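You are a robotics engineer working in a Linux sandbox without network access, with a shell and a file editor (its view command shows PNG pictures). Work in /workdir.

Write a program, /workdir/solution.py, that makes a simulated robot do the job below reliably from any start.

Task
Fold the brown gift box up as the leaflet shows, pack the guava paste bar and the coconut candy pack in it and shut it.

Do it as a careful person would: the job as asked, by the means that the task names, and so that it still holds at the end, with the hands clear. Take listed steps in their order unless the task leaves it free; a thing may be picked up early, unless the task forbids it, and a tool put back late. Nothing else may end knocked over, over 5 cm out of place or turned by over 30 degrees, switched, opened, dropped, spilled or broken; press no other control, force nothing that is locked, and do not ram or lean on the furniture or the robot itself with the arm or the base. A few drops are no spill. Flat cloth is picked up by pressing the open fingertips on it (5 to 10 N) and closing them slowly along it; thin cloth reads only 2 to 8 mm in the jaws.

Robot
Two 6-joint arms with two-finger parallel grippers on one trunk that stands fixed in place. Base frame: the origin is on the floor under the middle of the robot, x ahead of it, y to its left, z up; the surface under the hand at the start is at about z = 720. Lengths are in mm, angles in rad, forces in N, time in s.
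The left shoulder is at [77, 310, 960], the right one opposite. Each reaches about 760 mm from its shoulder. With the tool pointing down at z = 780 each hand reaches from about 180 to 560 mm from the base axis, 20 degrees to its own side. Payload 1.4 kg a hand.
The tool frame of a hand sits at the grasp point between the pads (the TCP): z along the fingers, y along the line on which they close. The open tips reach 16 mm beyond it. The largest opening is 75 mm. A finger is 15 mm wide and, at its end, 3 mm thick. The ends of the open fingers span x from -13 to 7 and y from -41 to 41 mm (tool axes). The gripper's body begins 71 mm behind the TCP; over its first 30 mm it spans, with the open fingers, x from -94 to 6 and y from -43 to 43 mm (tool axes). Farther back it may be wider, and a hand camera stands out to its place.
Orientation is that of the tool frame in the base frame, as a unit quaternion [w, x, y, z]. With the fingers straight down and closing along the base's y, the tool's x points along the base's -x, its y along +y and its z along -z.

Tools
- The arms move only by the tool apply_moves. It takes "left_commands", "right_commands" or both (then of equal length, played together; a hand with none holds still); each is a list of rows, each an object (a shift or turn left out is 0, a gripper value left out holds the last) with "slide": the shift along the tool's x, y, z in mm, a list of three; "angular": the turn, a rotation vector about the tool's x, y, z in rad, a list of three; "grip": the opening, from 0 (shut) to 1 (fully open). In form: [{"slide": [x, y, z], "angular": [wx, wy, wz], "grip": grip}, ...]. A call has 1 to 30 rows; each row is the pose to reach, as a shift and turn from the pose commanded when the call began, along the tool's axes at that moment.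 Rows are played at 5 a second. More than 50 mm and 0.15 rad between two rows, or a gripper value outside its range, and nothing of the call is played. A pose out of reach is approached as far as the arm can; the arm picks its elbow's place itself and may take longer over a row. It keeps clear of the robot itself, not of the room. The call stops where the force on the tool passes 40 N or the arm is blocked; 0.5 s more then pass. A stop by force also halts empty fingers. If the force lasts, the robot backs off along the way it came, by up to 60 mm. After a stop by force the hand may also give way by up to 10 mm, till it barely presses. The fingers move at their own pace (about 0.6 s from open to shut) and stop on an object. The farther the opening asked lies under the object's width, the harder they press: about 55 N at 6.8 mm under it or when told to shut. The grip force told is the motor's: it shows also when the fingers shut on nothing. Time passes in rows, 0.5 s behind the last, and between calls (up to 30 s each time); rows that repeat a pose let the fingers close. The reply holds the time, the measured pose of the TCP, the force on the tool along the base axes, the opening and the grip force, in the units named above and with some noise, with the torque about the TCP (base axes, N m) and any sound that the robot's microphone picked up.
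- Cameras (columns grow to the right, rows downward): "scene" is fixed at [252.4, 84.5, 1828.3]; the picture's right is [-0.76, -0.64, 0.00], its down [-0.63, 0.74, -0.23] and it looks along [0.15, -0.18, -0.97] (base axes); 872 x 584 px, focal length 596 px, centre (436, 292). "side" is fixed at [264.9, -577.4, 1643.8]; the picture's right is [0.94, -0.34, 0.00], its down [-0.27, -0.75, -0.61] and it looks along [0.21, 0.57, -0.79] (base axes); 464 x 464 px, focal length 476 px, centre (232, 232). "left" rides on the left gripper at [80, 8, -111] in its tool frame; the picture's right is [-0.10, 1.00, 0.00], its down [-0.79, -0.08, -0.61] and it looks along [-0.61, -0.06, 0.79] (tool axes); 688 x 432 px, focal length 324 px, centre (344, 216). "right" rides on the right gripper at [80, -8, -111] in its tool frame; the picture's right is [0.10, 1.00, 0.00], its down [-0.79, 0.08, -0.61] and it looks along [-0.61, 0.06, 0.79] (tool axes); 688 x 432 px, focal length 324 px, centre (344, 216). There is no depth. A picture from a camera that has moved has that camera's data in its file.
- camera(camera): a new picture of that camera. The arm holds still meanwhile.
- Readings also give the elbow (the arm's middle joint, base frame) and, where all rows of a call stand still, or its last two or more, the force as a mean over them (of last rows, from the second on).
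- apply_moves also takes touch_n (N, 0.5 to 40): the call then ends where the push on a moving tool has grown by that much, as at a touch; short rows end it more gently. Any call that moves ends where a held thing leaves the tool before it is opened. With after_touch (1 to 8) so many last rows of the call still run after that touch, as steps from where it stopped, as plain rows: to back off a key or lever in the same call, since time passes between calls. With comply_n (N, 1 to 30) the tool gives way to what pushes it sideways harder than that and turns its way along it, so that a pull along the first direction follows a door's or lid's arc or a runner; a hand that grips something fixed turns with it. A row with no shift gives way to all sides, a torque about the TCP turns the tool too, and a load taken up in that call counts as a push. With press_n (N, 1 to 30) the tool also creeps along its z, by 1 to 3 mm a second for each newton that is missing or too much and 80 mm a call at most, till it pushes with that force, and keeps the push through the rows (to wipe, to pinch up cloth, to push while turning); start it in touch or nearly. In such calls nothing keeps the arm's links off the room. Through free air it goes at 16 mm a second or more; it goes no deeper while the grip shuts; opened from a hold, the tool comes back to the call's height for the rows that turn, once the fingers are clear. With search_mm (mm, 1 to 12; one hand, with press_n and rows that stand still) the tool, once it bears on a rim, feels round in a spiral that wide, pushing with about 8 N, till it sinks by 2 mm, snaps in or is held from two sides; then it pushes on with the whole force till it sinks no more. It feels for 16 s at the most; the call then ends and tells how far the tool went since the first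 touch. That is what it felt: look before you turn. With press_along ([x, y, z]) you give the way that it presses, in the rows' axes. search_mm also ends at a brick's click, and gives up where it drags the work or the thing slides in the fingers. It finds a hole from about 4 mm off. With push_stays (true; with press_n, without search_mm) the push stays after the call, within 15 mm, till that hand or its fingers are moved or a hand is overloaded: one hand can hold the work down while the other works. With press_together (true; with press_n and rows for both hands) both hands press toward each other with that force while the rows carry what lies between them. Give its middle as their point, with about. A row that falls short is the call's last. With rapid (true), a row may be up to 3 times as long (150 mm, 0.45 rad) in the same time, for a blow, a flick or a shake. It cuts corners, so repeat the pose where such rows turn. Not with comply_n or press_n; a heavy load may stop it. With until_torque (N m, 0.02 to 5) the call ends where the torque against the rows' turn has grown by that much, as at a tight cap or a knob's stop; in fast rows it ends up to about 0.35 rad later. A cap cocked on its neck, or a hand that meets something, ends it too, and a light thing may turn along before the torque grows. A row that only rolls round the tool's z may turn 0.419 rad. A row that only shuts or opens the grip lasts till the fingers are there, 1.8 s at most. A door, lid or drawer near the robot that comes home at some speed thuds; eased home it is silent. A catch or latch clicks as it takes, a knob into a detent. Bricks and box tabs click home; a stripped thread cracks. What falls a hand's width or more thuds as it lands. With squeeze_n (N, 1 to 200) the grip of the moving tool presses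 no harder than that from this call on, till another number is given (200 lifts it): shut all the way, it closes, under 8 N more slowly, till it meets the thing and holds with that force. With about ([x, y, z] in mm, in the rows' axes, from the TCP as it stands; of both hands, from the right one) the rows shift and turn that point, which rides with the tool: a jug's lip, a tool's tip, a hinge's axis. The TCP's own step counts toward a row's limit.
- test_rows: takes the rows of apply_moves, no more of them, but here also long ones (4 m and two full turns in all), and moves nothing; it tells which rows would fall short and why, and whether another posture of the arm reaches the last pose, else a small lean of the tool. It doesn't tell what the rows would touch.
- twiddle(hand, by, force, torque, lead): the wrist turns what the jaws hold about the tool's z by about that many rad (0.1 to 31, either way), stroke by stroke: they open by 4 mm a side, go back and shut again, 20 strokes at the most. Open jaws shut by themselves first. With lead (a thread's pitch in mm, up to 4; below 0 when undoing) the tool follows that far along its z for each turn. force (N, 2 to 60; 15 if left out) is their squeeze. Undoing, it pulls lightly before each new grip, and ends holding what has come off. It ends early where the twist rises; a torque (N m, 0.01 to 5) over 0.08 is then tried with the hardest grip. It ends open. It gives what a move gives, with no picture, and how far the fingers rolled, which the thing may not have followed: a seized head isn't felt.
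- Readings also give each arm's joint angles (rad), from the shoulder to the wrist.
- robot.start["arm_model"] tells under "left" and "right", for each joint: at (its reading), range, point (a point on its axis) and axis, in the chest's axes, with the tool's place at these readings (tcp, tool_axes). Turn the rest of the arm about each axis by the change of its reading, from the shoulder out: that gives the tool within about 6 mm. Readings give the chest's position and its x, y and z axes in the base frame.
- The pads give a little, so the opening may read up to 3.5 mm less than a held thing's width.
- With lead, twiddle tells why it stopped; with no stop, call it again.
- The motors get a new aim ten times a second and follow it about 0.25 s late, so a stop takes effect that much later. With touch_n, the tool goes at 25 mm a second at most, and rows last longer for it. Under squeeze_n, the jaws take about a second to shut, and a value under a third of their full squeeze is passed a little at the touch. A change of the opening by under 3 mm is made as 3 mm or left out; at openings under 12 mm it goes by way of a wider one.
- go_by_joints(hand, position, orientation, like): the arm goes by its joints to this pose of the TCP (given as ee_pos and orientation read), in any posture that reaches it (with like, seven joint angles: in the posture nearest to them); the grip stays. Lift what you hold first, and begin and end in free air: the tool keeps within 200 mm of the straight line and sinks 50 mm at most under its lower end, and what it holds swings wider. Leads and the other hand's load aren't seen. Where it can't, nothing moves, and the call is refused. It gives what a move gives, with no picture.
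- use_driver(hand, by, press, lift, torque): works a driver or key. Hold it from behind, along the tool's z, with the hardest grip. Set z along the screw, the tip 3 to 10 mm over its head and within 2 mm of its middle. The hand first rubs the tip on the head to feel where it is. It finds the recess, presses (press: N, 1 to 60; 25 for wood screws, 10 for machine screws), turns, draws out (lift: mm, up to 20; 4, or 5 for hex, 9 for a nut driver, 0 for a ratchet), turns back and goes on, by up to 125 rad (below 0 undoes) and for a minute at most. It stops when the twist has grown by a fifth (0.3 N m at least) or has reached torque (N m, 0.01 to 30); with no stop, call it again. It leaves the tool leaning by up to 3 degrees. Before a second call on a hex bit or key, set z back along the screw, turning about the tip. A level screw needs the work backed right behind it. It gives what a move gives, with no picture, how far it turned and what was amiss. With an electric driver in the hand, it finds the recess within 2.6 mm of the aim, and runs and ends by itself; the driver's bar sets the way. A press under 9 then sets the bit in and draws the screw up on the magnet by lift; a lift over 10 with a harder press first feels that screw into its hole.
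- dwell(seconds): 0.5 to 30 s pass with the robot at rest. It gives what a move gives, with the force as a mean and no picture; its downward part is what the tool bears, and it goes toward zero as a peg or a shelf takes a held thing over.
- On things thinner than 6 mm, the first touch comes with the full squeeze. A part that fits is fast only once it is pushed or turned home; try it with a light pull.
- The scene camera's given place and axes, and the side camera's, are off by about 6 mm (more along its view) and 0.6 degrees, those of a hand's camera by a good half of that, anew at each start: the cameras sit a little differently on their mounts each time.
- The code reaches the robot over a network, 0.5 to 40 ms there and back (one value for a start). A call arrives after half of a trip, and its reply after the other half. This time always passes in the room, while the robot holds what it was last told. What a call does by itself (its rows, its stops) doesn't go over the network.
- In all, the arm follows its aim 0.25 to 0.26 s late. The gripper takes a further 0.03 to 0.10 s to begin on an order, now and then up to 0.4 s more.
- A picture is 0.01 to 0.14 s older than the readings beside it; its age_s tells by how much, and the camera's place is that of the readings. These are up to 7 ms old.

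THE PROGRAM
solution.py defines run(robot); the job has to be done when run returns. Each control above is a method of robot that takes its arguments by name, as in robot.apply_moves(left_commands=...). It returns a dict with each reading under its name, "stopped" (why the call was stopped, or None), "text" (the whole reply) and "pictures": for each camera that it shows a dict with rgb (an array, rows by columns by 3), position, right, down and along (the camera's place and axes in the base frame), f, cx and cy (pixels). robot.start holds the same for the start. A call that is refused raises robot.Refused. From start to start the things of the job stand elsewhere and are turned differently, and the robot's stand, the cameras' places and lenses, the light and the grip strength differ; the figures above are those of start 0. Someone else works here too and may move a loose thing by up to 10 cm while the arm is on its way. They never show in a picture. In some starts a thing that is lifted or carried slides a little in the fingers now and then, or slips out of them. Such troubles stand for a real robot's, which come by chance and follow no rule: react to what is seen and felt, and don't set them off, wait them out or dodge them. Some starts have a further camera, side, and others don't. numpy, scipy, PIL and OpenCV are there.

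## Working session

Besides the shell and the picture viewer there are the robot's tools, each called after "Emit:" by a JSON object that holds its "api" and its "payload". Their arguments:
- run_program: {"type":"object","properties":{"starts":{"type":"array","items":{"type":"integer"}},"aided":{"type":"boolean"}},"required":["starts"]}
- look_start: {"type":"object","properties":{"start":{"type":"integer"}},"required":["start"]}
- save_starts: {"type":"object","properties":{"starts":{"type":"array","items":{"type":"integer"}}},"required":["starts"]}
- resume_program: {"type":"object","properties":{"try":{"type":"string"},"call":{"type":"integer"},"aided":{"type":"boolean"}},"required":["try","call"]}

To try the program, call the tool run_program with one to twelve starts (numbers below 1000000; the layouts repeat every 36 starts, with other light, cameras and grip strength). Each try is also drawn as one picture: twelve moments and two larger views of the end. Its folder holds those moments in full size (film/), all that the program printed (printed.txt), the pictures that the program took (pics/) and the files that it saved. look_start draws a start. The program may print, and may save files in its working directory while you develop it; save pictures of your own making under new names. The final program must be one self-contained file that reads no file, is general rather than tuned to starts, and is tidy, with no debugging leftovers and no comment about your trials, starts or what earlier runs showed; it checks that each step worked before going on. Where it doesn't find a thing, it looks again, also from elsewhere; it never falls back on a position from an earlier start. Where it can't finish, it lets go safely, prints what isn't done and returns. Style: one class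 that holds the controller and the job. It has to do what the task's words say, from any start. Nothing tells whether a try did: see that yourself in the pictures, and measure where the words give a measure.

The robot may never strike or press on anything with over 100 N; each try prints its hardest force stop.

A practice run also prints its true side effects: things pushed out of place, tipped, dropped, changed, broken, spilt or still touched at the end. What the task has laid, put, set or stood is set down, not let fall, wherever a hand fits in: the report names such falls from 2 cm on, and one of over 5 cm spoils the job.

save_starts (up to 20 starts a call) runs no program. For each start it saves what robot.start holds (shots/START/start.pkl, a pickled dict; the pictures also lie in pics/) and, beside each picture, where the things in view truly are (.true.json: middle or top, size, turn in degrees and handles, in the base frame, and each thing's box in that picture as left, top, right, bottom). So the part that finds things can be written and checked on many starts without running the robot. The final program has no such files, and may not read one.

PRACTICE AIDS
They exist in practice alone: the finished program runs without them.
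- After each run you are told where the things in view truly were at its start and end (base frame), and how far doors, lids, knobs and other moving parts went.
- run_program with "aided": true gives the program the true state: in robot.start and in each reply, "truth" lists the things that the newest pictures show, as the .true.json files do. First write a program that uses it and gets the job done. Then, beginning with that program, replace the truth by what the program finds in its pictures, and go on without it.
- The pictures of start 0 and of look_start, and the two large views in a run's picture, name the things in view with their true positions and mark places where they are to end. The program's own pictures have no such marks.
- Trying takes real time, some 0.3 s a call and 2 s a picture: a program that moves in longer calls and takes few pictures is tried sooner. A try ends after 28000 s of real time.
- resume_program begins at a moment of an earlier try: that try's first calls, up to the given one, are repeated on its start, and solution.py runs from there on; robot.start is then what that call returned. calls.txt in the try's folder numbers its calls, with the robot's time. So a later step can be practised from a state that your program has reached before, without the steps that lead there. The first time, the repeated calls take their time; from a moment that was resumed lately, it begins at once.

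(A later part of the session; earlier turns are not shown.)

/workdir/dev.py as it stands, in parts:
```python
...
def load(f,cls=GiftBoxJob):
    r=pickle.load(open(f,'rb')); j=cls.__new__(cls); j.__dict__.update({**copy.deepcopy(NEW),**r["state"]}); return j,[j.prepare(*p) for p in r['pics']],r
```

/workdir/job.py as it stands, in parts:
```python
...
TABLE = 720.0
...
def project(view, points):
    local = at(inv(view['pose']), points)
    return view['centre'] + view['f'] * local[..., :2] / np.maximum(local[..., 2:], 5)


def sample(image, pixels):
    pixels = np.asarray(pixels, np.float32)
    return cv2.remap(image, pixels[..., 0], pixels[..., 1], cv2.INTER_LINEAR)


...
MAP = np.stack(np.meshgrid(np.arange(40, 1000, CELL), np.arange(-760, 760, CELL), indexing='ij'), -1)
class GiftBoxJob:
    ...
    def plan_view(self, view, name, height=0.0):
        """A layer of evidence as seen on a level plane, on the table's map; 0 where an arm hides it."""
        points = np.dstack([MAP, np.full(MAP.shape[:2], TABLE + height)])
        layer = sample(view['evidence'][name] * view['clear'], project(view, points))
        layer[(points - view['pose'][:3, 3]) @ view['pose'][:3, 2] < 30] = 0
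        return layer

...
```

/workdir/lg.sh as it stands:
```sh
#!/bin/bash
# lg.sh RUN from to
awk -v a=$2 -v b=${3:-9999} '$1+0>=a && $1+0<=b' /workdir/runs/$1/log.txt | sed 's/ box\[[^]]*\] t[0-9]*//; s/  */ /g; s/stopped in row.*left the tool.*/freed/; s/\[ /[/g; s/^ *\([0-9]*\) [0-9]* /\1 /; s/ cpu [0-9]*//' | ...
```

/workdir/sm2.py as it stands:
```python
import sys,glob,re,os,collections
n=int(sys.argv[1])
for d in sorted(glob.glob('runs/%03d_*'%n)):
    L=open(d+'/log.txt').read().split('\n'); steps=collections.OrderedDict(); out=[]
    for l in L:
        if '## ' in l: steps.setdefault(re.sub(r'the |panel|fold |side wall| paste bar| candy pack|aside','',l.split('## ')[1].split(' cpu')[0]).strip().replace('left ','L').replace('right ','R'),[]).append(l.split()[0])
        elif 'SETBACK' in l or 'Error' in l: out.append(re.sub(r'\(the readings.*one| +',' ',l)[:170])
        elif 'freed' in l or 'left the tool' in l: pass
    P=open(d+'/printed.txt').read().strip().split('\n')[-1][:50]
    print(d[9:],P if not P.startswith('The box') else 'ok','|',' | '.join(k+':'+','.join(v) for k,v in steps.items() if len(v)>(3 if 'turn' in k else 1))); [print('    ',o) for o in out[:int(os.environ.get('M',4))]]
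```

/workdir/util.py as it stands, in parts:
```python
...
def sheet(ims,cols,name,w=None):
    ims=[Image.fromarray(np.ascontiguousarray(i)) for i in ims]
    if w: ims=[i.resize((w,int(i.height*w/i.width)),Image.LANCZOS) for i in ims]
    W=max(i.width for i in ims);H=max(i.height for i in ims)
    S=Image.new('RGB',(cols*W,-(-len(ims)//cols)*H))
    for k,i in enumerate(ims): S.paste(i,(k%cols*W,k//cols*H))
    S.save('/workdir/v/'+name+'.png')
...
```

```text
truly, at the start (base frame, mm): brown gift box middle [520.0, -36.0, 721.0], turned 102.0 degrees; guava paste bar middle [497.0, 243.0, 730.0], turned 7.0 degrees; brown gift box inside top [516.0, -37.0, 723.0], turned 102.0 degrees; coconut candy pack middle [537.0, -293.0, 729.0], turned 1.0 degrees; brown gift box left lid wing middle [379.0, -168.0, 721.0], turned to 0.0 degrees (shut 90.0, open 0.0); brown gift box right inner wall middle [482.0, 148.0, 721.0], turned to -0.0 degrees (shut 90.0, open 0.0)
truly, at the end (base frame, mm): brown gift box middle [520.0, -36.0, 721.0], turned 102.0 degrees; guava paste bar middle [497.0, 243.0, 730.0], turned 7.0 degrees; brown gift box inside top [516.0, -37.0, 723.0], turned 102.0 degrees; coconut candy pack middle [537.0, -293.0, 729.0], turned 1.0 degrees; brown gift box left lid wing middle [379.0, -168.0, 721.0], turned to 0.0 degrees (shut 90.0, open 0.0); brown gift box left back ear middle [462.0, -158.0, 721.0], turned to 0.0 degrees (shut 90.0, open 0.0); brown gift box right inner wall middle [482.0, 148.0, 721.0], turned to -0.0 degrees (shut 90.0, open 0.0); brown gift box left inner wall middle [558.0, -221.0, 721.0], turned to -0.0 degrees (shut 90.0, open 0.0); brown gift box left wall top middle [551.0, -188.0, 721.0], turned to -0.0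 degrees (shut 90.0, open 0.0); brown gift box right wall top middle [488.0, 115.0, 721.0], turned to -0.0 degrees (shut 90.0, open 0.0); brown gift box left outer wall middle [544.0, -154.0, 721.0], turned to -0.0 degrees (shut 90.0, open 0.0); brown gift box lid middle [359.0, -70.0, 721.0], turned to -0.0 degrees (shut 90.0, open 0.0); brown gift box right outer wall middle [496.0, 81.0, 721.0], turned to -0.0 degrees (shut 90.0, open 0.0); brown gift box tuck flap middle [283.0, -85.0, 721.0], turned to -0.0 degrees (shut 90.0, open 0.0); brown gift box right back ear middle [418.0, 52.0, 721.0], turned to 0.0 degrees (shut 90.0, open 0.0); brown gift box back wall middle [438.0, -53.0, 721.0], turned to -0.0 degrees (shut 90.0, open 0.0)
truly, parts that move: brown gift box left lid wing turns from 90 (shut) to 0 (open) degrees: 0 at the start, 0 to 0 on the way, 0 at the end; brown gift box right inner wall turns from 90 (shut) to 0 (open) degrees: -0 at the start, -0 to -0 on the way, -0 at the end; brown gift box left back ear turns from 90 (shut) to 0 (open) degrees: 0 at the start, 0 to 0 on the way, 0 at the end; brown gift box lid turns from 90 (shut) to 0 (open) degrees: -0 at the start, -0 to -0 on the way, -0 at the end; brown gift box right lid wing turns from 90 (shut) to 0 (open) degrees: 0 at the start, 0 to 0 on the way, 0 at the end; brown gift box back wall turns from 90 (shut) to 0 (open) degrees: -0 at the start, -0 to -0 on the way, -0 at the end; brown gift box right back ear turns from 90 (shut) to 0 (open) degrees: 0 at the start, 0 to 0 on the way, 0 at the end; brown gift box tuck flap turns from 90 (shut) to 0 (open) degrees: -0 at the start, -0 to -0 on the way, -0 at the end
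Trying again to move the coconut candy pack aside: the coconut candy pack is gone.
Trying again to move the coconut candy pack aside: the coconut candy pack is gone.
Trying again to move the coconut candy pack aside: the coconut candy pack is gone.
Not done: could not move the coconut candy pack aside.

start 82: the program ran to its end; ended at 887 s after 579 calls; force stops 0; side effects: none; picture: runs/096_start82/film.png
truly, at the start (base frame, mm): brown gift box middle [446.0, -78.0, 721.0], turned -106.0 degrees; guava paste bar middle [681.0, 137.0, 730.0], turned -170.0 degrees; brown gift box inside top [450.0, -79.0, 723.0], turned -106.0 degrees; coconut candy pack middle [597.0, -360.0, 729.0], turned 147.0 degrees; brown gift box right inner wall middle [394.0, -259.0, 721.0], turned to -0.0 degrees (shut 90.0, open 0.0); brown gift box right wall top middle [404.0, -227.0, 721.0], turned to -0.0 degrees (shut 90.0, open 0.0); brown gift box right outer wall middle [413.0, -193.0, 721.0], turned to -0.0 degrees (shut 90.0, open 0.0); brown gift box right front ear middle [338.0, -159.0, 721.0], turned to -0.0 degrees (shut 90.0, open 0.0)
truly, at the end (base frame, mm): brown gift box middle [422.0, 4.0, 721.0], turned -90.0 degrees; guava paste bar middle [429.0, 1.0, 733.0], turned 90.0 degrees; brown gift box inside top [426.0, 4.0, 723.0], turned -90.0 degrees; coconut candy pack middle [428.0, 6.0, 752.0], turned -89.0 degrees; brown gift box right wall top middle [423.0, -82.0, 784.0], turned to 94.6 degrees (shut 90.0, open 0.0); brown gift box left wall top middle [422.0, 89.0, 784.0], turned to 94.8 degrees (shut 90.0, open 0.0); brown gift box right outer wall middle [423.0, -85.0, 753.0], turned to 89.6 degrees (shut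 90.0, open 0.0); brown gift box right front ear middle [394.0, -82.0, 752.0], turned to 89.4 degrees (shut 90.0, open 0.0); brown gift box left outer wall middle [422.0, 92.0, 753.0], turned to 89.6 degrees (shut 90.0, open 0.0); brown gift box left front ear middle [393.0, 89.0, 752.0], turned to 89.4 degrees (shut 90.0, open 0.0); brown gift box right inner wall middle [423.0, -78.0, 753.0], turned to 84.7 degrees (shut 90.0, open 0.0); brown gift box left inner wall middle [422.0, 85.0, 753.0], turned to 84.5 degrees (shut 90.0, open 0.0); brown gift box right lid wing middle [424.0, -71.0, 759.0], turned to 97.1 degrees (shut 90.0, open 0.0); brown gift box right back ear middle [451.0, -81.0, 751.0], turned to 89.5 degrees (shut 90.0, open 0.0); brown gift box left lid wing middle [423.0, 78.0, 759.0], turned to 95.8 degrees (shut 90.0, open 0.0); brown gift box left back ear middle [450.0, 89.0, 751.0], turned to 89.5 degrees (shut 90.0, open 0.0)
truly, parts that move: brown gift box right inner wall turns from 90 (shut) to 0 (open) degrees: -0 at the start, -0 to 109.2 on the way, 84.7 at the end; brown gift box right wall top turns from 90 (shut) to 0 (open) degrees: -0 at the start, -0.1 to 99.5 on the way, 94.6 at the end; brown gift box right outer wall turns from 90 (shut) to 0 (open) degrees: -0 at the start, -0.4 to 90.4 on the way, 89.6 at the end; brown gift box right front ear turns from 90 (shut) to 0 (open) degrees: -0 at the start, -0 to 154.1 on the way, 89.4 at the end; brown gift box right back ear turns from 90 (shut) to 0 (open) degrees: 0 at the start, -71.1 to 146.3 on the way, 89.5 at the end; brown gift box front wall turns from 90 (shut) to 0 (open) degrees: 0 at the start, 0 to 91.2 on the way, 89.2 at the end; brown gift box left front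 ear turns from 90 (shut) to 0 (open) degrees: -0 at the start, -0 to 154.8 on the way, 89.4 at the end; brown gift box left outer wall turns from 90 (shut) to 0 (open) degrees: -0 at the start, -0 to 90.4 on the way, 89.6 at the end
The box is folded, packed and shut.

start 89: the program ran to its end; ended at 926 s after 607 calls; force stops 0; side effects: none; picture: runs/096_start89/film.png
truly, at the start (base frame, mm): brown gift box middle [448.0, 0.0, 721.0], turned 0.0 degrees; guava paste bar middle [489.0, 355.0, 730.0], turned 16.0 degrees; brown gift box inside top [448.0, 4.0, 723.0], turned 0.0 degrees; coconut candy pack middle [376.0, -320.0, 729.0], turned 54.0 degrees; brown gift box left front ear middle [341.0, -82.0, 721.0], turned to -0.0 degrees (shut 90.0, open 0.0); brown gift box left outer wall middle [328.0, -1.0, 721.0], turned to -0.0 degrees (shut 90.0, open 0.0); brown gift box left wall top middle [293.0, -1.0, 721.0], turned to -0.0 degrees (shut 90.0, open 0.0); brown gift box left inner wall middle [259.0, -1.0, 721.0], turned to -0.0 degrees (shut 90.0, open 0.0); brown gift box front wall middle [449.0, -83.0, 721.0], turned to 0.0 degrees (shut 90.0, open 0.0); brown gift box left lid wing middle [347.0, 164.0, 721.0], turned to 0.0 degrees (shut 90.0, open 0.0); brown gift box left back ear middle [340.0, 81.0, 721.0], turned to 0.0 degrees (shut 90.0, open 0.0); brown gift box lid middle [447.0, 164.0, 721.0], turned to -0.0 degrees (shut 90.0, open 0.0); brown gift box back wall middle [447.0, 83.0, 721.0], turned to -0.0 degrees (shut 90.0, open 0.0); brown gift box tuck flap middle [446.0, 242.0, 721.0], turned to -0.0 degrees (shut 90.0, open 0.0); brown gift box right front ear middle [556.0, -81.0, 721.0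], turned to -0.0 degrees (shut 90.0, open 0.0); brown gift box right outer wall middle [568.0, 1.0, 721.0], turned to -0.0 degrees (shut 90.0, open 0.0)
truly, at the end (base frame, mm): brown gift box middle [442.0, 4.0, 721.0], turned -88.0 degrees; guava paste bar middle [444.0, -2.0, 733.0], turned -88.0 degrees; brown gift box inside top [446.0, 4.0, 723.0], turned -88.0 degrees; coconut candy pack middle [446.0, 5.0, 752.0], turned 92.0 degrees; brown gift box right wall top middle [445.0, -81.0, 784.0], turned to 94.6 degrees (shut 90.0, open 0.0); brown gift box left wall top middle [439.0, 89.0, 784.0], turned to 94.3 degrees (shut 90.0, open 0.0); brown gift box right front ear middle [416.0, -82.0, 752.0], turned to 89.5 degrees (shut 90.0, open 0.0); brown gift box right outer wall middle [446.0, -85.0, 753.0], turned to 89.6 degrees (shut 90.0, open 0.0); brown gift box left front ear middle [410.0, 88.0, 752.0], turned to 89.4 degrees (shut 90.0, open 0.0); brown gift box left outer wall middle [439.0, 92.0, 753.0], turned to 89.6 degrees (shut 90.0, open 0.0); brown gift box right inner wall middle [445.0, -78.0, 753.0], turned to 84.7 degrees (shut 90.0, open 0.0); brown gift box left inner wall middle [439.0, 85.0, 753.0], turned to 85.1 degrees (shut 90.0, open 0.0); brown gift box right lid wing middle [447.0, -70.0, 759.0], turned to 98.9 degrees (shut 90.0, open 0.0); brown gift box left lid wing middle [441.0, 79.0, 759.0], turned to 93.3 degrees (shut 90.0, open 0.0); brown gift box right back ear middle [474.0, -80.0, 751.0], turned to 89.5 degrees (shut 90.0, open 0.0); brown gift box left back ear middle [467.0, 90.0, 751.0], turned to 89.5 degrees (shut 90.0, open 0.0)
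truly, parts that move: brown gift box left front ear turns from 90 (shut) to 0 (open) degrees: -0 at the start, -0 to 151.5 on the way, 89.4 at the end; brown gift box left outer wall turns from 90 (shut) to 0 (open) degrees: -0 at the start, -0 to 90.4 on the way, 89.6 at the end; brown gift box left wall top turns from 90 (shut) to 0 (open) degrees: -0 at the start, -0 to 99.4 on the way, 94.3 at the end; brown gift box left inner wall turns from 90 (shut) to 0 (open) degrees: -0 at the start, -0 to 109.8 on the way, 85.1 at the end; brown gift box front wall turns from 90 (shut) to 0 (open) degrees: 0 at the start, 0 to 91.2 on the way, 89.2 at the end; brown gift box left lid wing turns from 90 (shut) to 0 (open) degrees: 0 at the start, -0.7 to 163.6 on the way, 93.3 at the end; brown gift box left back ear turns from 90 (shut) to 0 (open) degrees: 0 at the start, -71.2 to 146.9 on the way, 89.5 at the end; brown gift box lid turns from 90 (shut) to 0 (open) degrees: -0 at the start, -50.7 to 91.5 on the way, 91.5 at the end
The box is folded, packed and shut.

start 90: the program ran to its end; ended at 875 s after 581 calls; force stops 0; side effects: none; picture: runs/096_start90/film.png
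truly, at the start (base frame, mm): brown gift box middle [539.0, -194.0, 721.0], turned 50.0 degrees; guava paste bar middle [598.0, 166.0, 730.0], turned -112.0 degrees; brown gift box inside top [535.0, -191.0, 723.0], turned 50.0 degrees; coconut candy pack middle [572.0, -413.0, 729.0], turned -52.0 degrees; brown gift box left inner wall middle [418.0, -339.0, 721.0], turned to -0.0 degrees (shut 90.0, open 0.0); brown gift box left wall top middle [440.0, -313.0, 721.0], turned to -0.0 degrees (shut 90.0, open 0.0); brown gift box left outer wall middle [462.0, -286.0, 721.0], turned to -0.0 degrees (shut 90.0, open 0.0); brown gift box left back ear middle [407.0, -224.0, 721.0], turned to 0.0 degrees (shut 90.0, open 0.0); brown gift box left front ear middle [533.0, -329.0, 721.0], turned to -0.0 degrees (shut 90.0, open 0.0); brown gift box left lid wing middle [348.0, -166.0, 721.0], turned to 0.0 degrees (shut 90.0, open 0.0); brown gift box back wall middle [475.0, -141.0, 721.0], turned to -0.0 degrees (shut 90.0, open 0.0); brown gift box lid middle [412.0, -89.0, 721.0], turned to -0.0 degrees (shut 90.0, open 0.0); brown gift box front wall middle [602.0, -247.0, 721.0], turned to 0.0 degrees (shut 90.0, open 0.0); brown gift box tuck flap middle [352.0, -39.0, 721.0], turned to -0.0 degrees (shut 90.0, open 0.0); brown gift box right back ear middle [545.0, -59.0, 721.0], turned to 0.0 degrees (shut 90.0, open 0.0); brown gift box right outer wall middle [615.0, -101.0, 721.0], turned to -0.0 degrees (shut 90.0, open 0.0)
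truly, at the end (base frame, mm): brown gift box middle [425.0, 1.0, 721.0], turned -88.0 degrees; guava paste bar middle [432.0, -1.0, 733.0], turned 93.0 degrees; brown gift box inside top [429.0, 1.0, 723.0], turned -88.0 degrees; coconut candy pack middle [431.0, 3.0, 752.0], turned 92.0 degrees; brown gift box left wall top middle [423.0, 86.0, 784.0], turned to 94.4 degrees (shut 90.0, open 0.0); brown gift box right wall top middle [428.0, -84.0, 784.0], turned to 94.6 degrees (shut 90.0, open 0.0); brown gift box left outer wall middle [423.0, 89.0, 753.0], turned to 89.6 degrees (shut 90.0, open 0.0); brown gift box left front ear middle [394.0, 85.0, 752.0], turned to 89.4 degrees (shut 90.0, open 0.0); brown gift box right front ear middle [399.0, -85.0, 752.0], turned to 89.4 degrees (shut 90.0, open 0.0); brown gift box right outer wall middle [428.0, -88.0, 753.0], turned to 89.6 degrees (shut 90.0, open 0.0); brown gift box left inner wall middle [423.0, 82.0, 753.0], turned to 84.9 degrees (shut 90.0, open 0.0); brown gift box left lid wing middle [425.0, 75.0, 759.0], turned to 95.7 degrees (shut 90.0, open 0.0); brown gift box right inner wall middle [428.0, -81.0, 753.0], turned to 84.7 degrees (shut 90.0, open 0.0); brown gift box left back ear middle [451.0, 87.0, 751.0], turned to 89.5 degrees (shut 90.0, open 0.0); brown gift box right lid wing middle [429.0, -74.0, 759.0], turned to 95.5 degrees (shut 90.0, open 0.0); brown gift box right back ear middle [456.0, -84.0, 751.0], turned to 89.5 degrees (shut 90.0, open 0.0)
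truly, parts that move: brown gift box left inner wall turns from 90 (shut) to 0 (open) degrees: -0 at the start, -0 to 109.5 on the way, 84.9 at the end; brown gift box left wall top turns from 90 (shut) to 0 (open) degrees: -0 at the start, -0.1 to 98.1 on the way, 94.4 at the end; brown gift box left outer wall turns from 90 (shut) to 0 (open) degrees: -0 at the start, -0.3 to 90.4 on the way, 89.6 at the end; brown gift box left back ear turns from 90 (shut) to 0 (open) degrees: 0 at the start, -36.9 to 146.2 on the way, 89.5 at the end; brown gift box left front ear turns from 90 (shut) to 0 (open) degrees: -0 at the start, -0 to 153.1 on the way, 89.4 at the end; brown gift box left lid wing turns from 90 (shut) to 0 (open) degrees: 0 at the start, -0.8 to 168.2 on the way, 95.7 at the end; brown gift box back wall turns from 90 (shut) to 0 (open) degrees: -0 at the start, -0 to 149.2 on the way, 91 at the end; brown gift box lid turns from 90 (shut) to 0 (open) degrees: -0 at the start, -51 to 91.4 on the way, 91.4 at the end
The box is folded, packed and shut.

start 91: the program ran to its end; ended at 810 s after 532 calls; force stops 0; side effects: none; picture: runs/096_start91/film.png
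truly, at the start (base frame, mm): brown gift box middle [337.0, 17.0, 721.0], turned -71.0 degrees; guava paste bar middle [584.0, 294.0, 730.0], turned 7.0 degrees; brown gift box inside top [341.0, 19.0, 723.0], turned -71.0 degrees; coconut candy pack middle [570.0, -366.0, 729.0], turned -40.0 degrees; brown gift box right front ear middle [294.0, -111.0, 721.0], turned to -0.0 degrees (shut 90.0, open 0.0); brown gift box right wall top middle [387.0, -129.0, 721.0], turned to -0.0 degrees (shut 90.0, open 0.0); brown gift box right outer wall middle [376.0, -96.0, 721.0], turned to -0.0 degrees (shut 90.0, open 0.0); brown gift box right inner wall middle [398.0, -161.0, 721.0], turned to -0.0 degrees (shut 90.0, open 0.0); brown gift box front wall middle [258.0, -9.0, 721.0], turned to 0.0 degrees (shut 90.0, open 0.0); brown gift box right back ear middle [449.0, -58.0, 721.0], turned to 0.0 degrees (shut 90.0, open 0.0); brown gift box back wall middle [415.0, 44.0, 721.0], turned to -0.0 degrees (shut 90.0, open 0.0); brown gift box left front ear middle [225.0, 93.0, 721.0], turned to -0.0 degrees (shut 90.0, open 0.0); brown gift box right lid wing middle [525.0, -24.0, 721.0], turned to 0.0 degrees (shut 90.0, open 0.0); brown gift box left outer wall middle [298.0, 131.0, 721.0], turned to -0.0 degrees (shut 90.0, open 0.0); brown gift box left inner wall middle [276.0, 196.0, 721.0], turned to -0.0 degrees (shut 90.0, open 0.0); brown gift box lid middle [492.0, 70.0, 721.0], turned to -0.0 degrees (shut 90.0, open 0.0)
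truly, at the end (base frame, mm): brown gift box middle [430.0, -4.0, 721.0], turned -90.0 degrees; guava paste bar middle [437.0, -5.0, 733.0], turned -90.0 degrees; brown gift box inside top [434.0, -4.0, 723.0], turned -90.0 degrees; coconut candy pack middle [435.0, 0.0, 752.0], turned 90.0 degrees; brown gift box right wall top middle [431.0, -89.0, 784.0], turned to 94.7 degrees (shut 90.0, open 0.0); brown gift box left wall top middle [430.0, 81.0, 784.0], turned to 94.8 degrees (shut 90.0, open 0.0); brown gift box right outer wall middle [431.0, -93.0, 753.0], turned to 89.6 degrees (shut 90.0, open 0.0); brown gift box right front ear middle [402.0, -89.0, 752.0], turned to 89.4 degrees (shut 90.0, open 0.0); brown gift box left outer wall middle [430.0, 84.0, 753.0], turned to 89.6 degrees (shut 90.0, open 0.0); brown gift box left front ear middle [401.0, 81.0, 752.0], turned to 89.4 degrees (shut 90.0, open 0.0); brown gift box right inner wall middle [431.0, -85.0, 753.0], turned to 84.7 degrees (shut 90.0, open 0.0); brown gift box right lid wing middle [432.0, -79.0, 759.0], turned to 95.6 degrees (shut 90.0, open 0.0); brown gift box left inner wall middle [430.0, 77.0, 753.0], turned to 84.6 degrees (shut 90.0, open 0.0); brown gift box right back ear middle [459.0, -89.0, 751.0], turned to 89.5 degrees (shut 90.0, open 0.0); brown gift box left lid wing middle [432.0, 71.0, 759.0], turned to 95.1 degrees (shut 90.0, open 0.0); brown gift box left back ear middle [458.0, 81.0, 751.0], turned to 89.5 degrees (shut 90.0, open 0.0)
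truly, parts that move: brown gift box right front ear turns from 90 (shut) to 0 (open) degrees: -0 at the start, -0 to 154.3 on the way, 89.4 at the end; brown gift box right wall top turns from 90 (shut) to 0 (open) degrees: -0 at the start, -0 to 99.6 on the way, 94.7 at the end; brown gift box right outer wall turns from 90 (shut) to 0 (open) degrees: -0 at the start, -0 to 90.4 on the way, 89.6 at the end; brown gift box right inner wall turns from 90 (shut) to 0 (open) degrees: -0 at the start, -0 to 109.8 on the way, 84.7 at the end; brown gift box front wall turns from 90 (shut) to 0 (open) degrees: 0 at the start, 0 to 91.2 on the way, 89.2 at the end; brown gift box right back ear turns from 90 (shut) to 0 (open) degrees: 0 at the start, -35.7 to 141.7 on the way, 89.5 at the end; brown gift box back wall turns from 90 (shut) to 0 (open) degrees: -0 at the start, -0 to 148.9 on the way, 90.8 at the end; brown gift box left front ear turns from 90 (shut) to 0 (open) degrees: -0 at the start, -0 to 155.3 on the way, 89.4 at the end
The box is folded, packed and shut.

start 96: the program ran to its end; ended at 847 s after 563 calls; force stops 0; side effects: none; picture: runs/096_start96/film.png
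truly, at the start (base frame, mm): brown gift box middle [352.0, -17.0, 721.0], turned -141.0 degrees; guava paste bar middle [338.0, 247.0, 730.0], turned -106.0 degrees; brown gift box inside top [355.0, -20.0, 723.0], turned -141.0 degrees; coconut candy pack middle [378.0, -389.0, 729.0], turned -44.0 degrees; brown gift box right lid wing middle [378.0, -207.0, 721.0], turned to 0.0 degrees (shut 90.0, open 0.0); brown gift box right back ear middle [320.0, -148.0, 721.0], turned to 0.0 degrees (shut 90.0, open 0.0); brown gift box lid middle [456.0, -145.0, 721.0], turned to -0.0 degrees (shut 90.0, open 0.0); brown gift box back wall middle [405.0, -81.0, 721.0], turned to -0.0 degrees (shut 90.0, open 0.0); brown gift box right outer wall middle [259.0, -92.0, 721.0], turned to -0.0 degrees (shut 90.0, open 0.0); brown gift box front wall middle [300.0, 48.0, 721.0], turned to 0.0 degrees (shut 90.0, open 0.0); brown gift box right wall top middle [232.0, -114.0, 721.0], turned to -0.0 degrees (shut 90.0, open 0.0); brown gift box right inner wall middle [205.0, -135.0, 721.0], turned to -0.0 degrees (shut 90.0, open 0.0); brown gift box tuck flap middle [505.0, -205.0, 721.0], turned to -0.0 degrees (shut 90.0, open 0.0); brown gift box right front ear middle [217.0, -21.0, 721.0], turned to -0.0 degrees (shut 90.0, open 0.0); brown gift box left front ear middle [385.0, 114.0, 721.0], turned to -0.0 degrees (shut 90.0, open 0.0); brown gift box left lid wing middle [533.0, -82.0, 721.0], turned to 0.0 degrees (shut 90.0, open 0.0)
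truly, at the end (base frame, mm): brown gift box middle [421.0, -3.0, 721.0], turned -92.0 degrees; guava paste bar middle [426.0, -3.0, 733.0], turned 89.0 degrees; brown gift box inside top [425.0, -3.0, 723.0], turned -92.0 degrees; coconut candy pack middle [425.0, 2.0, 752.0], turned 88.0 degrees; brown gift box right wall top middle [418.0, -88.0, 784.0], turned to 94.6 degrees (shut 90.0, open 0.0); brown gift box left wall top middle [424.0, 83.0, 784.0], turned to 94.8 degrees (shut 90.0, open 0.0); brown gift box right outer wall middle [418.0, -91.0, 753.0], turned to 89.6 degrees (shut 90.0, open 0.0); brown gift box right front ear middle [389.0, -87.0, 752.0], turned to 89.4 degrees (shut 90.0, open 0.0); brown gift box right inner wall middle [419.0, -84.0, 753.0], turned to 84.7 degrees (shut 90.0, open 0.0); brown gift box left front ear middle [395.0, 83.0, 752.0], turned to 89.4 degrees (shut 90.0, open 0.0); brown gift box right lid wing middle [420.0, -76.0, 759.0], turned to 97.9 degrees (shut 90.0, open 0.0); brown gift box right back ear middle [447.0, -89.0, 751.0], turned to 89.5 degrees (shut 90.0, open 0.0); brown gift box left outer wall middle [424.0, 86.0, 753.0], turned to 89.6 degrees (shut 90.0, open 0.0); brown gift box left inner wall middle [424.0, 79.0, 753.0], turned to 84.6 degrees (shut 90.0, open 0.0); brown gift box left lid wing middle [425.0, 71.0, 759.0], turned to 98.5 degrees (shut 90.0, open 0.0); brown gift box left back ear middle [452.0, 82.0, 751.0], turned to 89.5 degrees (shut 90.0, open 0.0)
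truly, parts that move: brown gift box right lid wing turns from 90 (shut) to 0 (open) degrees: 0 at the start, 0 to 168 on the way, 97.9 at the end; brown gift box right back ear turns from 90 (shut) to 0 (open) degrees: 0 at the start, -71.6 to 147 on the way, 89.5 at the end; brown gift box lid turns from 90 (shut) to 0 (open) degrees: -0 at the start, -48.3 to 91.5 on the way, 91.4 at the end; brown gift box back wall turns from 90 (shut) to 0 (open) degrees: -0 at the start, -0 to 159.2 on the way, 91.2 at the end; brown gift box right outer wall turns from 90 (shut) to 0 (open) degrees: -0 at the start, -0 to 90.4 on the way, 89.6 at the end; brown gift box front wall turns from 90 (shut) to 0 (open) degrees: 0 at the start, 0 to 91.2 on the way, 89.2 at the end; brown gift box right wall top turns from 90 (shut) to 0 (open) degrees: -0 at the start, -0 to 99.3 on the way, 94.6 at the end; brown gift box right inner wall turns from 90 (shut) to 0 (open) degrees: -0 at the start, -0 to 109.2 on the way, 84.7 at the end
The box is folded, packed and shut.

start 98: the program ran to its end; ended at 867 s after 583 calls; force stops 0; side effects: none; picture: runs/096_start98/film.png
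truly, at the start (base frame, mm): brown gift box middle [545.0, 3.0, 721.0], turned 73.0 degrees; guava paste bar middle [579.0, 349.0, 730.0], turned 37.0 degrees; brown gift box inside top [542.0, 4.0, 723.0], turned 73.0 degrees; coconut candy pack middle [471.0, -385.0, 729.0], turned -156.0 degrees; brown gift box left back ear middle [436.0, -76.0, 721.0], turned to 0.0 degrees (shut 90.0, open 0.0); brown gift box left lid wing middle [359.0, -44.0, 721.0], turned to 0.0 degrees (shut 90.0, open 0.0); brown gift box left inner wall middle [489.0, -177.0, 721.0], turned to -0.0 degrees (shut 90.0, open 0.0); brown gift box left wall top middle [500.0, -145.0, 721.0], turned to -0.0 degrees (shut 90.0, open 0.0); brown gift box left outer wall middle [510.0, -112.0, 721.0], turned to -0.0 degrees (shut 90.0, open 0.0); brown gift box lid middle [388.0, 52.0, 721.0], turned to -0.0 degrees (shut 90.0, open 0.0); brown gift box back wall middle [466.0, 28.0, 721.0], turned to -0.0 degrees (shut 90.0, open 0.0); brown gift box left front ear middle [591.0, -124.0, 721.0], turned to -0.0 degrees (shut 90.0, open 0.0); brown gift box tuck flap middle [314.0, 75.0, 721.0], turned to -0.0 degrees (shut 90.0, open 0.0); brown gift box front wall middle [624.0, -21.0, 721.0], turned to 0.0 degrees (shut 90.0, open 0.0); brown gift box right lid wing middle [418.0, 147.0, 721.0], turned to 0.0 degrees (shut 90.0, open 0.0); brown gift box right back ear middle [499.0, 130.0, 721.0], turned to 0.0 degrees (shut 90.0, open 0.0)
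truly, at the end (base frame, mm): brown gift box middle [437.0, 3.0, 721.0], turned -90.0 degrees; guava paste bar middle [442.0, 0.0, 733.0], turned -90.0 degrees; brown gift box inside top [441.0, 3.0, 723.0], turned -90.0 degrees; coconut candy pack middle [443.0, 6.0, 752.0], turned -90.0 degrees; brown gift box left wall top middle [437.0, 88.0, 784.0], turned to 94.6 degrees (shut 90.0, open 0.0); brown gift box right wall top middle [436.0, -82.0, 784.0], turned to 94.1 degrees (shut 90.0, open 0.0); brown gift box left front ear middle [408.0, 88.0, 752.0], turned to 89.4 degrees (shut 90.0, open 0.0); brown gift box left outer wall middle [437.0, 91.0, 753.0], turned to 89.6 degrees (shut 90.0, open 0.0); brown gift box right front ear middle [407.0, -82.0, 752.0], turned to 89.4 degrees (shut 90.0, open 0.0); brown gift box right outer wall middle [436.0, -86.0, 753.0], turned to 89.6 degrees (shut 90.0, open 0.0); brown gift box left inner wall middle [437.0, 84.0, 753.0], turned to 84.8 degrees (shut 90.0, open 0.0); brown gift box left lid wing middle [438.0, 78.0, 759.0], turned to 94.7 degrees (shut 90.0, open 0.0); brown gift box right inner wall middle [436.0, -79.0, 753.0], turned to 85.3 degrees (shut 90.0, open 0.0); brown gift box left back ear middle [465.0, 88.0, 751.0], turned to 89.5 degrees (shut 90.0, open 0.0); brown gift box right lid wing middle [438.0, -72.0, 759.0], turned to 95.5 degrees (shut 90.0, open 0.0); brown gift box right back ear middle [464.0, -82.0, 751.0], turned to 89.5 degrees (shut 90.0, open 0.0)
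truly, parts that move: brown gift box left back ear turns from 90 (shut) to 0 (open) degrees: 0 at the start, -71.4 to 147.9 on the way, 89.5 at the end; brown gift box left lid wing turns from 90 (shut) to 0 (open) degrees: 0 at the start, 0 to 164.2 on the way, 94.7 at the end; brown gift box left inner wall turns from 90 (shut) to 0 (open) degrees: -0 at the start, -0 to 109.3 on the way, 84.8 at the end; brown gift box left wall top turns from 90 (shut) to 0 (open) degrees: -0 at the start, -0 to 99.5 on the way, 94.6 at the end; brown gift box left outer wall turns from 90 (shut) to 0 (open) degrees: -0 at the start, -0.3 to 90.4 on the way, 89.6 at the end; brown gift box lid turns from 90 (shut) to 0 (open) degrees: -0 at the start, -50.2 to 91.5 on the way, 91.4 at the end; brown gift box back wall turns from 90 (shut) to 0 (open) degrees: -0 at the start, -0.1 to 159.1 on the way, 91.1 at the end; brown gift box left front ear turns from 90 (shut) to 0 (open) degrees: -0 at the start, -0 to 153.3 on the way, 89.4 at the end
The box is folded, packed and shut.

start 101: the program ran to its end; ended at 859 s after 573 calls; force stops 1, the hardest at 40 N; side effects: none; picture: runs/096_start101/film.png
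truly, at the start (base frame, mm): brown gift box middle [357.0, -162.0, 721.0], turned -92.0 degrees; guava paste bar middle [321.0, 199.0, 730.0], turned 20.0 degrees; brown gift box inside top [361.0, -162.0, 723.0], turned -92.0 degrees; coconut candy pack middle [339.0, -466.0, 729.0], turned -54.0 degrees; brown gift box left front ear middle [280.0, -51.0, 721.0], turned to -0.0 degrees (shut 90.0, open 0.0); brown gift box left wall top middle [363.0, -7.0, 721.0], turned to -0.0 degrees (shut 90.0, open 0.0); brown gift box left outer wall middle [362.0, -42.0, 721.0], turned to -0.0 degrees (shut 90.0, open 0.0); brown gift box left inner wall middle [365.0, 27.0, 721.0], turned to -0.0 degrees (shut 90.0, open 0.0); brown gift box front wall middle [275.0, -159.0, 721.0], turned to 0.0 degrees (shut 90.0, open 0.0); brown gift box left back ear middle [443.0, -57.0, 721.0], turned to 0.0 degrees (shut 90.0, open 0.0); brown gift box right inner wall middle [350.0, -350.0, 721.0], turned to -0.0 degrees (shut 90.0, open 0.0); brown gift box back wall middle [440.0, -165.0, 721.0], turned to -0.0 degrees (shut 90.0, open 0.0); brown gift box right wall top middle [351.0, -316.0, 721.0], turned to -0.0 degrees (shut 90.0, open 0.0); brown gift box right outer wall middle [353.0, -282.0, 721.0], turned to -0.0 degrees (shut 90.0, open 0.0); brown gift box right front ear middle [272.0, -266.0, 721.0], turned to -0.0 degrees (shut 90.0, open 0.0); brown gift box left lid wing middle [525.0, -68.0, 721.0], turned to 0.0 degrees (shut 90.0, open 0.0)
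truly, at the end (base frame, mm): brown gift box middle [418.0, -9.0, 721.0], turned -90.0 degrees; guava paste bar middle [422.0, -11.0, 733.0], turned -90.0 degrees; coconut candy pack middle [424.0, -11.0, 752.0], turned 90.0 degrees; brown gift box right wall top middle [418.0, -94.0, 784.0], turned to 94.1 degrees (shut 90.0, open 0.0); brown gift box left wall top middle [418.0, 77.0, 784.0], turned to 94.8 degrees (shut 90.0, open 0.0); brown gift box right outer wall middle [418.0, -97.0, 753.0], turned to 89.6 degrees (shut 90.0, open 0.0); brown gift box right front ear middle [388.0, -94.0, 752.0], turned to 89.4 degrees (shut 90.0, open 0.0); brown gift box left outer wall middle [418.0, 80.0, 753.0], turned to 89.6 degrees (shut 90.0, open 0.0); brown gift box left front ear middle [389.0, 77.0, 752.0], turned to 89.4 degrees (shut 90.0, open 0.0); brown gift box right inner wall middle [418.0, -90.0, 753.0], turned to 85.3 degrees (shut 90.0, open 0.0); brown gift box right lid wing middle [419.0, -83.0, 759.0], turned to 96.2 degrees (shut 90.0, open 0.0); brown gift box right back ear middle [446.0, -94.0, 751.0], turned to 89.5 degrees (shut 90.0, open 0.0); brown gift box left inner wall middle [418.0, 73.0, 753.0], turned to 84.5 degrees (shut 90.0, open 0.0); brown gift box left lid wing middle [420.0, 65.0, 759.0], turned to 98.4 degrees (shut 90.0, open 0.0); brown gift box lid middle [418.0, -9.0, 782.0], turned to 91.4 degrees (shut 90.0, open 0.0); brown gift box front wall middle [366.0, -8.0, 753.0], turned to 89.2 degrees (shut 90.0, open 0.0)
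truly, parts that move: brown gift box left front ear turns from 90 (shut) to 0 (open) degrees: -0 at the start, -0 to 154.3 on the way, 89.4 at the end; brown gift box left wall top turns from 90 (shut) to 0 (open) degrees: -0 at the start, -0 to 99.4 on the way, 94.8 at the end; brown gift box left outer wall turns from 90 (shut) to 0 (open) degrees: -0 at the start, -0 to 90.4 on the way, 89.6 at the end; brown gift box left inner wall turns from 90 (shut) to 0 (open) degrees: -0 at the start, -0 to 109.2 on the way, 84.5 at the end; brown gift box front wall turns from 90 (shut) to 0 (open) degrees: 0 at the start, 0 to 91.2 on the way, 89.2 at the end; brown gift box left back ear turns from 90 (shut) to 0 (open) degrees: 0 at the start, -69.4 to 145 on the way, 89.4 at the end; brown gift box right inner wall turns from 90 (shut) to 0 (open) degrees: -0 at the start, -0 to 109.4 on the way, 85.3 at the end; brown gift box back wall turns from 90 (shut) to 0 (open) degrees: -0 at the start, -0 to 158.5 on the way, 91 at the end
Trying again to turn the blank: a move was stopped: stopped in row 19 (left hand): the force on the tool passed its limit at 40 N (the readings are from after the stop); the commanded pose is now the measured one.
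The box is folded, packed and shut.

start 102: the program ran to its end; ended at 835 s after 555 calls; force stops 0; side effects: none; picture: runs/096_start102/film.png
truly, at the start (base frame, mm): brown gift box middle [365.0, -94.0, 721.0], turned -67.0 degrees; guava paste bar middle [328.0, 270.0, 730.0], turned -51.0 degrees; brown gift box inside top [369.0, -92.0, 723.0], turned -67.0 degrees; coconut candy pack middle [525.0, -447.0, 729.0], turned 151.0 degrees; brown gift box right front ear middle [333.0, -225.0, 721.0], turned to -0.0 degrees (shut 90.0, open 0.0); brown gift box right outer wall middle [412.0, -204.0, 721.0], turned to -0.0 degrees (shut 90.0, open 0.0); brown gift box right wall top middle [426.0, -236.0, 721.0], turned to -0.0 degrees (shut 90.0, open 0.0); brown gift box front wall middle [289.0, -126.0, 721.0], turned to 0.0 degrees (shut 90.0, open 0.0); brown gift box left wall top middle [304.0, 49.0, 721.0], turned to -0.0 degrees (shut 90.0, open 0.0); brown gift box left outer wall middle [318.0, 17.0, 721.0], turned to -0.0 degrees (shut 90.0, open 0.0); brown gift box left front ear middle [248.0, -27.0, 721.0], turned to -0.0 degrees (shut 90.0, open 0.0); brown gift box right inner wall middle [440.0, -267.0, 721.0], turned to -0.0 degrees (shut 90.0, open 0.0); brown gift box left inner wall middle [291.0, 80.0, 721.0], turned to -0.0 degrees (shut 90.0, open 0.0); brown gift box right back ear middle [482.0, -160.0, 721.0], turned to 0.0 degrees (shut 90.0, open 0.0); brown gift box left back ear middle [398.0, 37.0, 721.0], turned to 0.0 degrees (shut 90.0, open 0.0); brown gift box back wall middle [442.0, -61.0, 721.0], turned to -0.0 degrees (shut 90.0, open 0.0)
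truly, at the end (base frame, mm): brown gift box middle [426.0, 9.0, 721.0], turned -87.0 degrees; guava paste bar middle [431.0, 4.0, 733.0], turned -87.0 degrees; brown gift box inside top [430.0, 9.0, 723.0], turned -87.0 degrees; coconut candy pack middle [430.0, 10.0, 752.0], turned -87.0 degrees; brown gift box left wall top middle [421.0, 94.0, 784.0], turned to 94.6 degrees (shut 90.0, open 0.0); brown gift box right wall top middle [430.0, -77.0, 784.0], turned to 94.6 degrees (shut 90.0, open 0.0); brown gift box left outer wall middle [421.0, 97.0, 753.0], turned to 89.6 degrees (shut 90.0, open 0.0); brown gift box left front ear middle [392.0, 92.0, 752.0], turned to 89.4 degrees (shut 90.0, open 0.0); brown gift box left inner wall middle [421.0, 90.0, 753.0], turned to 84.7 degrees (shut 90.0, open 0.0); brown gift box right front ear middle [401.0, -78.0, 752.0], turned to 89.4 degrees (shut 90.0, open 0.0); brown gift box right outer wall middle [430.0, -80.0, 753.0], turned to 89.6 degrees (shut 90.0, open 0.0); brown gift box left lid wing middle [423.0, 84.0, 759.0], turned to 94.5 degrees (shut 90.0, open 0.0); brown gift box left back ear middle [449.0, 95.0, 751.0], turned to 89.5 degrees (shut 90.0, open 0.0); brown gift box right inner wall middle [430.0, -73.0, 753.0], turned to 84.7 degrees (shut 90.0, open 0.0); brown gift box right lid wing middle [431.0, -66.0, 759.0], turned to 95.4 degrees (shut 90.0, open 0.0); brown gift box right back ear middle [458.0, -75.0, 751.0], turned to 89.5 degrees (shut 90.0, open 0.0)
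truly, parts that move: brown gift box right front ear turns from 90 (shut) to 0 (open) degrees: -0 at the start, -0 to 158.1 on the way, 89.4 at the end; brown gift box right outer wall turns from 90 (shut) to 0 (open) degrees: -0 at the start, -0 to 90.4 on the way, 89.6 at the end; brown gift box right wall top turns from 90 (shut) to 0 (open) degrees: -0 at the start, -0 to 99.2 on the way, 94.6 at the end; brown gift box front wall turns from 90 (shut) to 0 (open) degrees: 0 at the start, 0 to 91.2 on the way, 89.2 at the end; brown gift box left wall top turns from 90 (shut) to 0 (open) degrees: -0 at the start, -0 to 99.6 on the way, 94.6 at the end; brown gift box left outer wall turns from 90 (shut) to 0 (open) degrees: -0 at the start, -0 to 90.4 on the way, 89.6 at the end; brown gift box left front ear turns from 90 (shut) to 0 (open) degrees: -0 at the start, -0 to 150 on the way, 89.4 at the end; brown gift box right inner wall turns from 90 (shut) to 0 (open) degrees: -0 at the start, -0 to 109.5 on the way, 84.7 at the end
The box is folded, packed and shut.
```

```bash
cd /workdir; cp -r src old/src_096; python sm2.py 096 | cut -c1-200; W=160 ./lg.sh 096_start79 0 110 | head -50; ls runs/096_start79/rec | grep pack
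```

```text
start101 ok | tuck:149,402
      63 86 SETBACK a move was stopped: stopped in row 19 (left hand): the force on the tool passed its limit at 40 N   in ['stroke', 'move_hands', 'play', 'play']
start102 ok | tuck:133,384
start72 ok | tuck:143,394
start74 ok | tuck:143,397
start78 ok | tuck:150,404
start79 Not done: could not move the coconut candy pack as | move coconut:59,65,89,95,119,125
      61 70 SETBACK the coconut candy pack is gone in ['park', 'pick', 'hover']
      91 99 SETBACK the coconut candy pack is gone in ['park', 'pick', 'hover']
     121 129 SETBACK the coconut candy pack is gone in ['park', 'pick', 'hover']
start82 ok | tuck:160,405
start89 ok | front:126,140,154 | tuck:178,434
start90 ok | move guava:36,43 | tuck:157,410
start91 ok | tuck:116,358
start96 ok | tuck:140,387
start98 ok | tuck:157,412
0 ## find the blank
3 obs explore/calibrate [523.6 -27.1 101.6] err[3.6 8.9 -0.4] 
18 tips left [-0.6 -0.6 2.8]
34 tips right [-2.6 1.4 5.8]
36 obs explore/calibrate [523.6 -27.1 101.6] err[3.6 8.9 -0.4] 
36 adjust 0s l1.0 l1.6 l0.8 l2.9 l1.7 r1.0 r0.5 r0.7 r1.0 r1.1 s7.7
36 left [-0.2 -0.4 -0. 2.8 1. 0. ] [4.2 -0.7 -2.9] [-0.1 -0.6 0. ] [0.1 0.1 0. ] [0.2 0.1 -0.1]
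36 right [0.4 0. -0.5 0.3 0.1 1. ] [-1.9 1.8 -3.6] [-0.3 -1.1 0.1] [-0. -0. 0.1] [0. -0.3 0. ]
36 box err [6.4 6.5 0.2] scene [1.5 4. -6.2] [-0.4 0.1 -0.6]
36 table {'front': 108.0, 'sides': [-552.0, 628.0], 'leaflet': [538.0, -330.0, 330.0]}
36 ## find the coconut candy pack
38 pack cocon side 0.54 [532. -294.9 1.6] err[-5. -1.9 0.6]
41 pack cocon side 0.54 [531.9 -294.5 1.6] err[-5.1 -1.5 0.6]
43 pack cocon left 0.26 [527. -286.8 -179. ] err[-10. 6.2 0. ]
45 pack cocon left 0.24 [498.8 497. 44.5] err[-38.2 790. 43.5]
47 pack cocon left 0.24 [627.4 264.4 44.4] err[90.4 557.4 43.4]
49 pack cocon left 0.24 [622.7 274.3 128.5] err[85.7 567.3 -52.5]
52 pack cocon right 0.23 [498.1 -41.7 50.9] err[-38.9 251.3 49.9]
54 pack cocon right 0.27 [523.3 -284.3 4.4] err[-13.7 8.7 3.4]
56 pack cocon right 0.51 [533.1 -285.4 1.9] err[-3.9 7.6 0.9]
58 pack cocon right 0.51 [531.6 -289.6 0.3] err[-5.4 3.4 -0.7]
59 ## move the coconut candy pack aside
61 pack cocon right 0.27 [530.6 -287.9 1.1] err[-6.4 5.1 0.1]
61 SETBACK the coconut candy pack is gone in ['park', 'pick', 'hover']
65 obs place_blank/recover/back_off [512.3 -31.1 102.2] l[1.3 -1.8 0. ] r[0.7 -0.1 -0.3] err[-7.5 5.4 0.4] 
65 ## move the coconut candy pack aside
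68 pack cocon side 0.54 [532.1 -295. 1.5] err[-4.9 -2. 0.5]
71 pack cocon side 0.54 [532. -294.4 1.5] err[-5. -1.4 0.5]
73 pack cocon left 0.27 [529.2 -285. -179.2] err[-7.8 8. -0.2]
75 pack cocon left 0.24 [495.1 496.7 44.5] err[-41.9 789.7 43.5]
77 pack cocon left 0.23 [624.1 266.9 41. ] err[87.1 559.9 40. ]
79 pack cocon left 0.24 [619.7 271. 128.3] err[82.7 564. -52.7]
82 pack cocon right 0.23 [498. -41.6 50.9] err[-39. 251.4 49.9]
84 pack cocon right 0.25 [523. -281.7 4.6] err[-14. 11.3 3.6]
86 pack cocon right 0.54 [532.5 -283.9 1.9] err[-4.5 9.1 0.9]
88 pack cocon right 0.52 [532.1 -288.1 0.9] err[-4.9 4.9 -0.1]
89 ## move the coconut candy pack aside
91 pack cocon right 0.30 [530.6 -286.1 1.4] err[-6.4 6.9 0.4]
91 SETBACK the coconut candy pack is gone in ['park', 'pick', 'hover']
95 obs place_blank/recover/back_off [512.3 -31.1 102.2] l[1.3 -1.7 -0. ] r[1. -0.3 -0.2] err[-7.5 5.4 0.4] 
95 ## move the coconut candy pack aside
98 pack cocon side 0.54 [532.3 -295. 1.7] err[-4.7 -2. 0.7]
101 pack cocon side 0.54 [532.1 -295. 1.7] err[-4.9 -2. 0.7]
103 pack cocon left 0.24 [491.1 268.8 44.9] err[-45.9 561.8 43.9]
105 pack cocon left 0.23 [493.5 498.2 43.3] err[-43.5 791.2 42.3]
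107 pack cocon left 0.23 [624.1 263.7 44.1] err[87.1 556.7 43.1]
109 pack cocon left 0.24 [619.1 496.9 43.8] err[82.1 789.9 42.8]
pack038.pkl
pack041.pkl
pack043.pkl
pack045.pkl
pack047.pkl
pack049.pkl
pack052.pkl
pack054.pkl
pack056.pkl
pack058.pkl
pack061.pkl
pack068.pkl
pack071.pkl
pack073.pkl
pack075.pkl
pack077.pkl
pack079.pkl
pack082.pkl
pack084.pkl
pack086.pkl
pack088.pkl
pack091.pkl
pack098.pkl
pack101.pkl
pack103.pkl
pack105.pkl
pack107.pkl
pack109.pkl
pack112.pkl
pack114.pkl
pack116.pkl
pack118.pkl
pack121.pkl
pack128.pkl
pack131.pkl
pack133.pkl
pack135.pkl
pack137.pkl
pack139.pkl
pack142.pkl
pack144.pkl
pack146.pkl
pack148.pkl
```

```bash
cd /workdir; grep -h "  table " runs/096_*/log.txt runs/086_*/log.txt | sed -E "s/.*table //; s/\.0//g" | uniq | awk '{printf "%s\n",$0}' | sed "s/'//g" | head -50; cat > t11.py <<'EOF'
from dev import *
import util
f=sorted(glob.glob('runs/096_start79/rec/obs*.pkl'))[1]
j,v,r=load(f); view=v[0]; rgb=r['pics'][0][1]['rgb']
plane=np.dstack([MAP,np.full(MAP.shape[:2],TABLE)])
top=sample(rgb,project(view,plane))
lay=np.clip(j.plan_view(view,'table')*255,0,255).astype(np.uint8)
k=lambda a: cv2.resize(a[::-1,::-1],(872,584))
util.sheet([rgb,k(top),k(np.dstack([lay]*3))],2,'a')
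EOF
python t11.py
```

```text
{front: 196, sides: [-700, 756], leaflet: [652, -436, 172]}
{front: 216, sides: [-660, 524], leaflet: [680, -196, 260]}
{front: 268, sides: [-660, 528], leaflet: [708, -400, 44]}
{front: 208, sides: [-704, 484], leaflet: [656, -340, 112]}
{front: 216, sides: [-612, 588], leaflet: [636, -124, 336]}
{front: 108, sides: [-552, 628], leaflet: [538, -330, 330]}
{front: 316, sides: [-672, 528], leaflet: [800, -288, 368]}
{front: 224, sides: [-568, 628], leaflet: [712, -196, 456]}
{front: 316, sides: [-736, 476], leaflet: [800, -372, 288]}
{front: 196, sides: [-624, 584], leaflet: [608, -236, 228]}
{front: 232, sides: [-668, 536], leaflet: [662, -330, 330]}
{front: 364, sides: [-580, 620], leaflet: [840, -292, 376]}
{front: 216, sides: [-660, 528], leaflet: [664, -272, 224]}
{front: 180, sides: [-552, 628], leaflet: [612, -192, 264]}
{front: 308, sides: [-696, 368], leaflet: [764, -324, 132]}
{front: 276, sides: [-560, 596], leaflet: [684, -84, 396]}
{front: 264, sides: [-712, 476], leaflet: [676, -332, 228]}
{front: 224, sides: [-544, 592], leaflet: [700, -240, 416]}
{front: 264, sides: [-508, 692], leaflet: [732, -160, 292]}
{front: 196, sides: [-668, 524], leaflet: [660, -188, 456]}
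{front: 316, sides: [-432, 588], leaflet: [808, -216, 432]}
{front: 216, sides: [-608, 584], leaflet: [640, -280, 168]}
{front: 224, sides: [-660, 496], leaflet: [672, -284, 168]}
{front: 308, sides: [-664, 528], leaflet: [776, -188, 260]}
```

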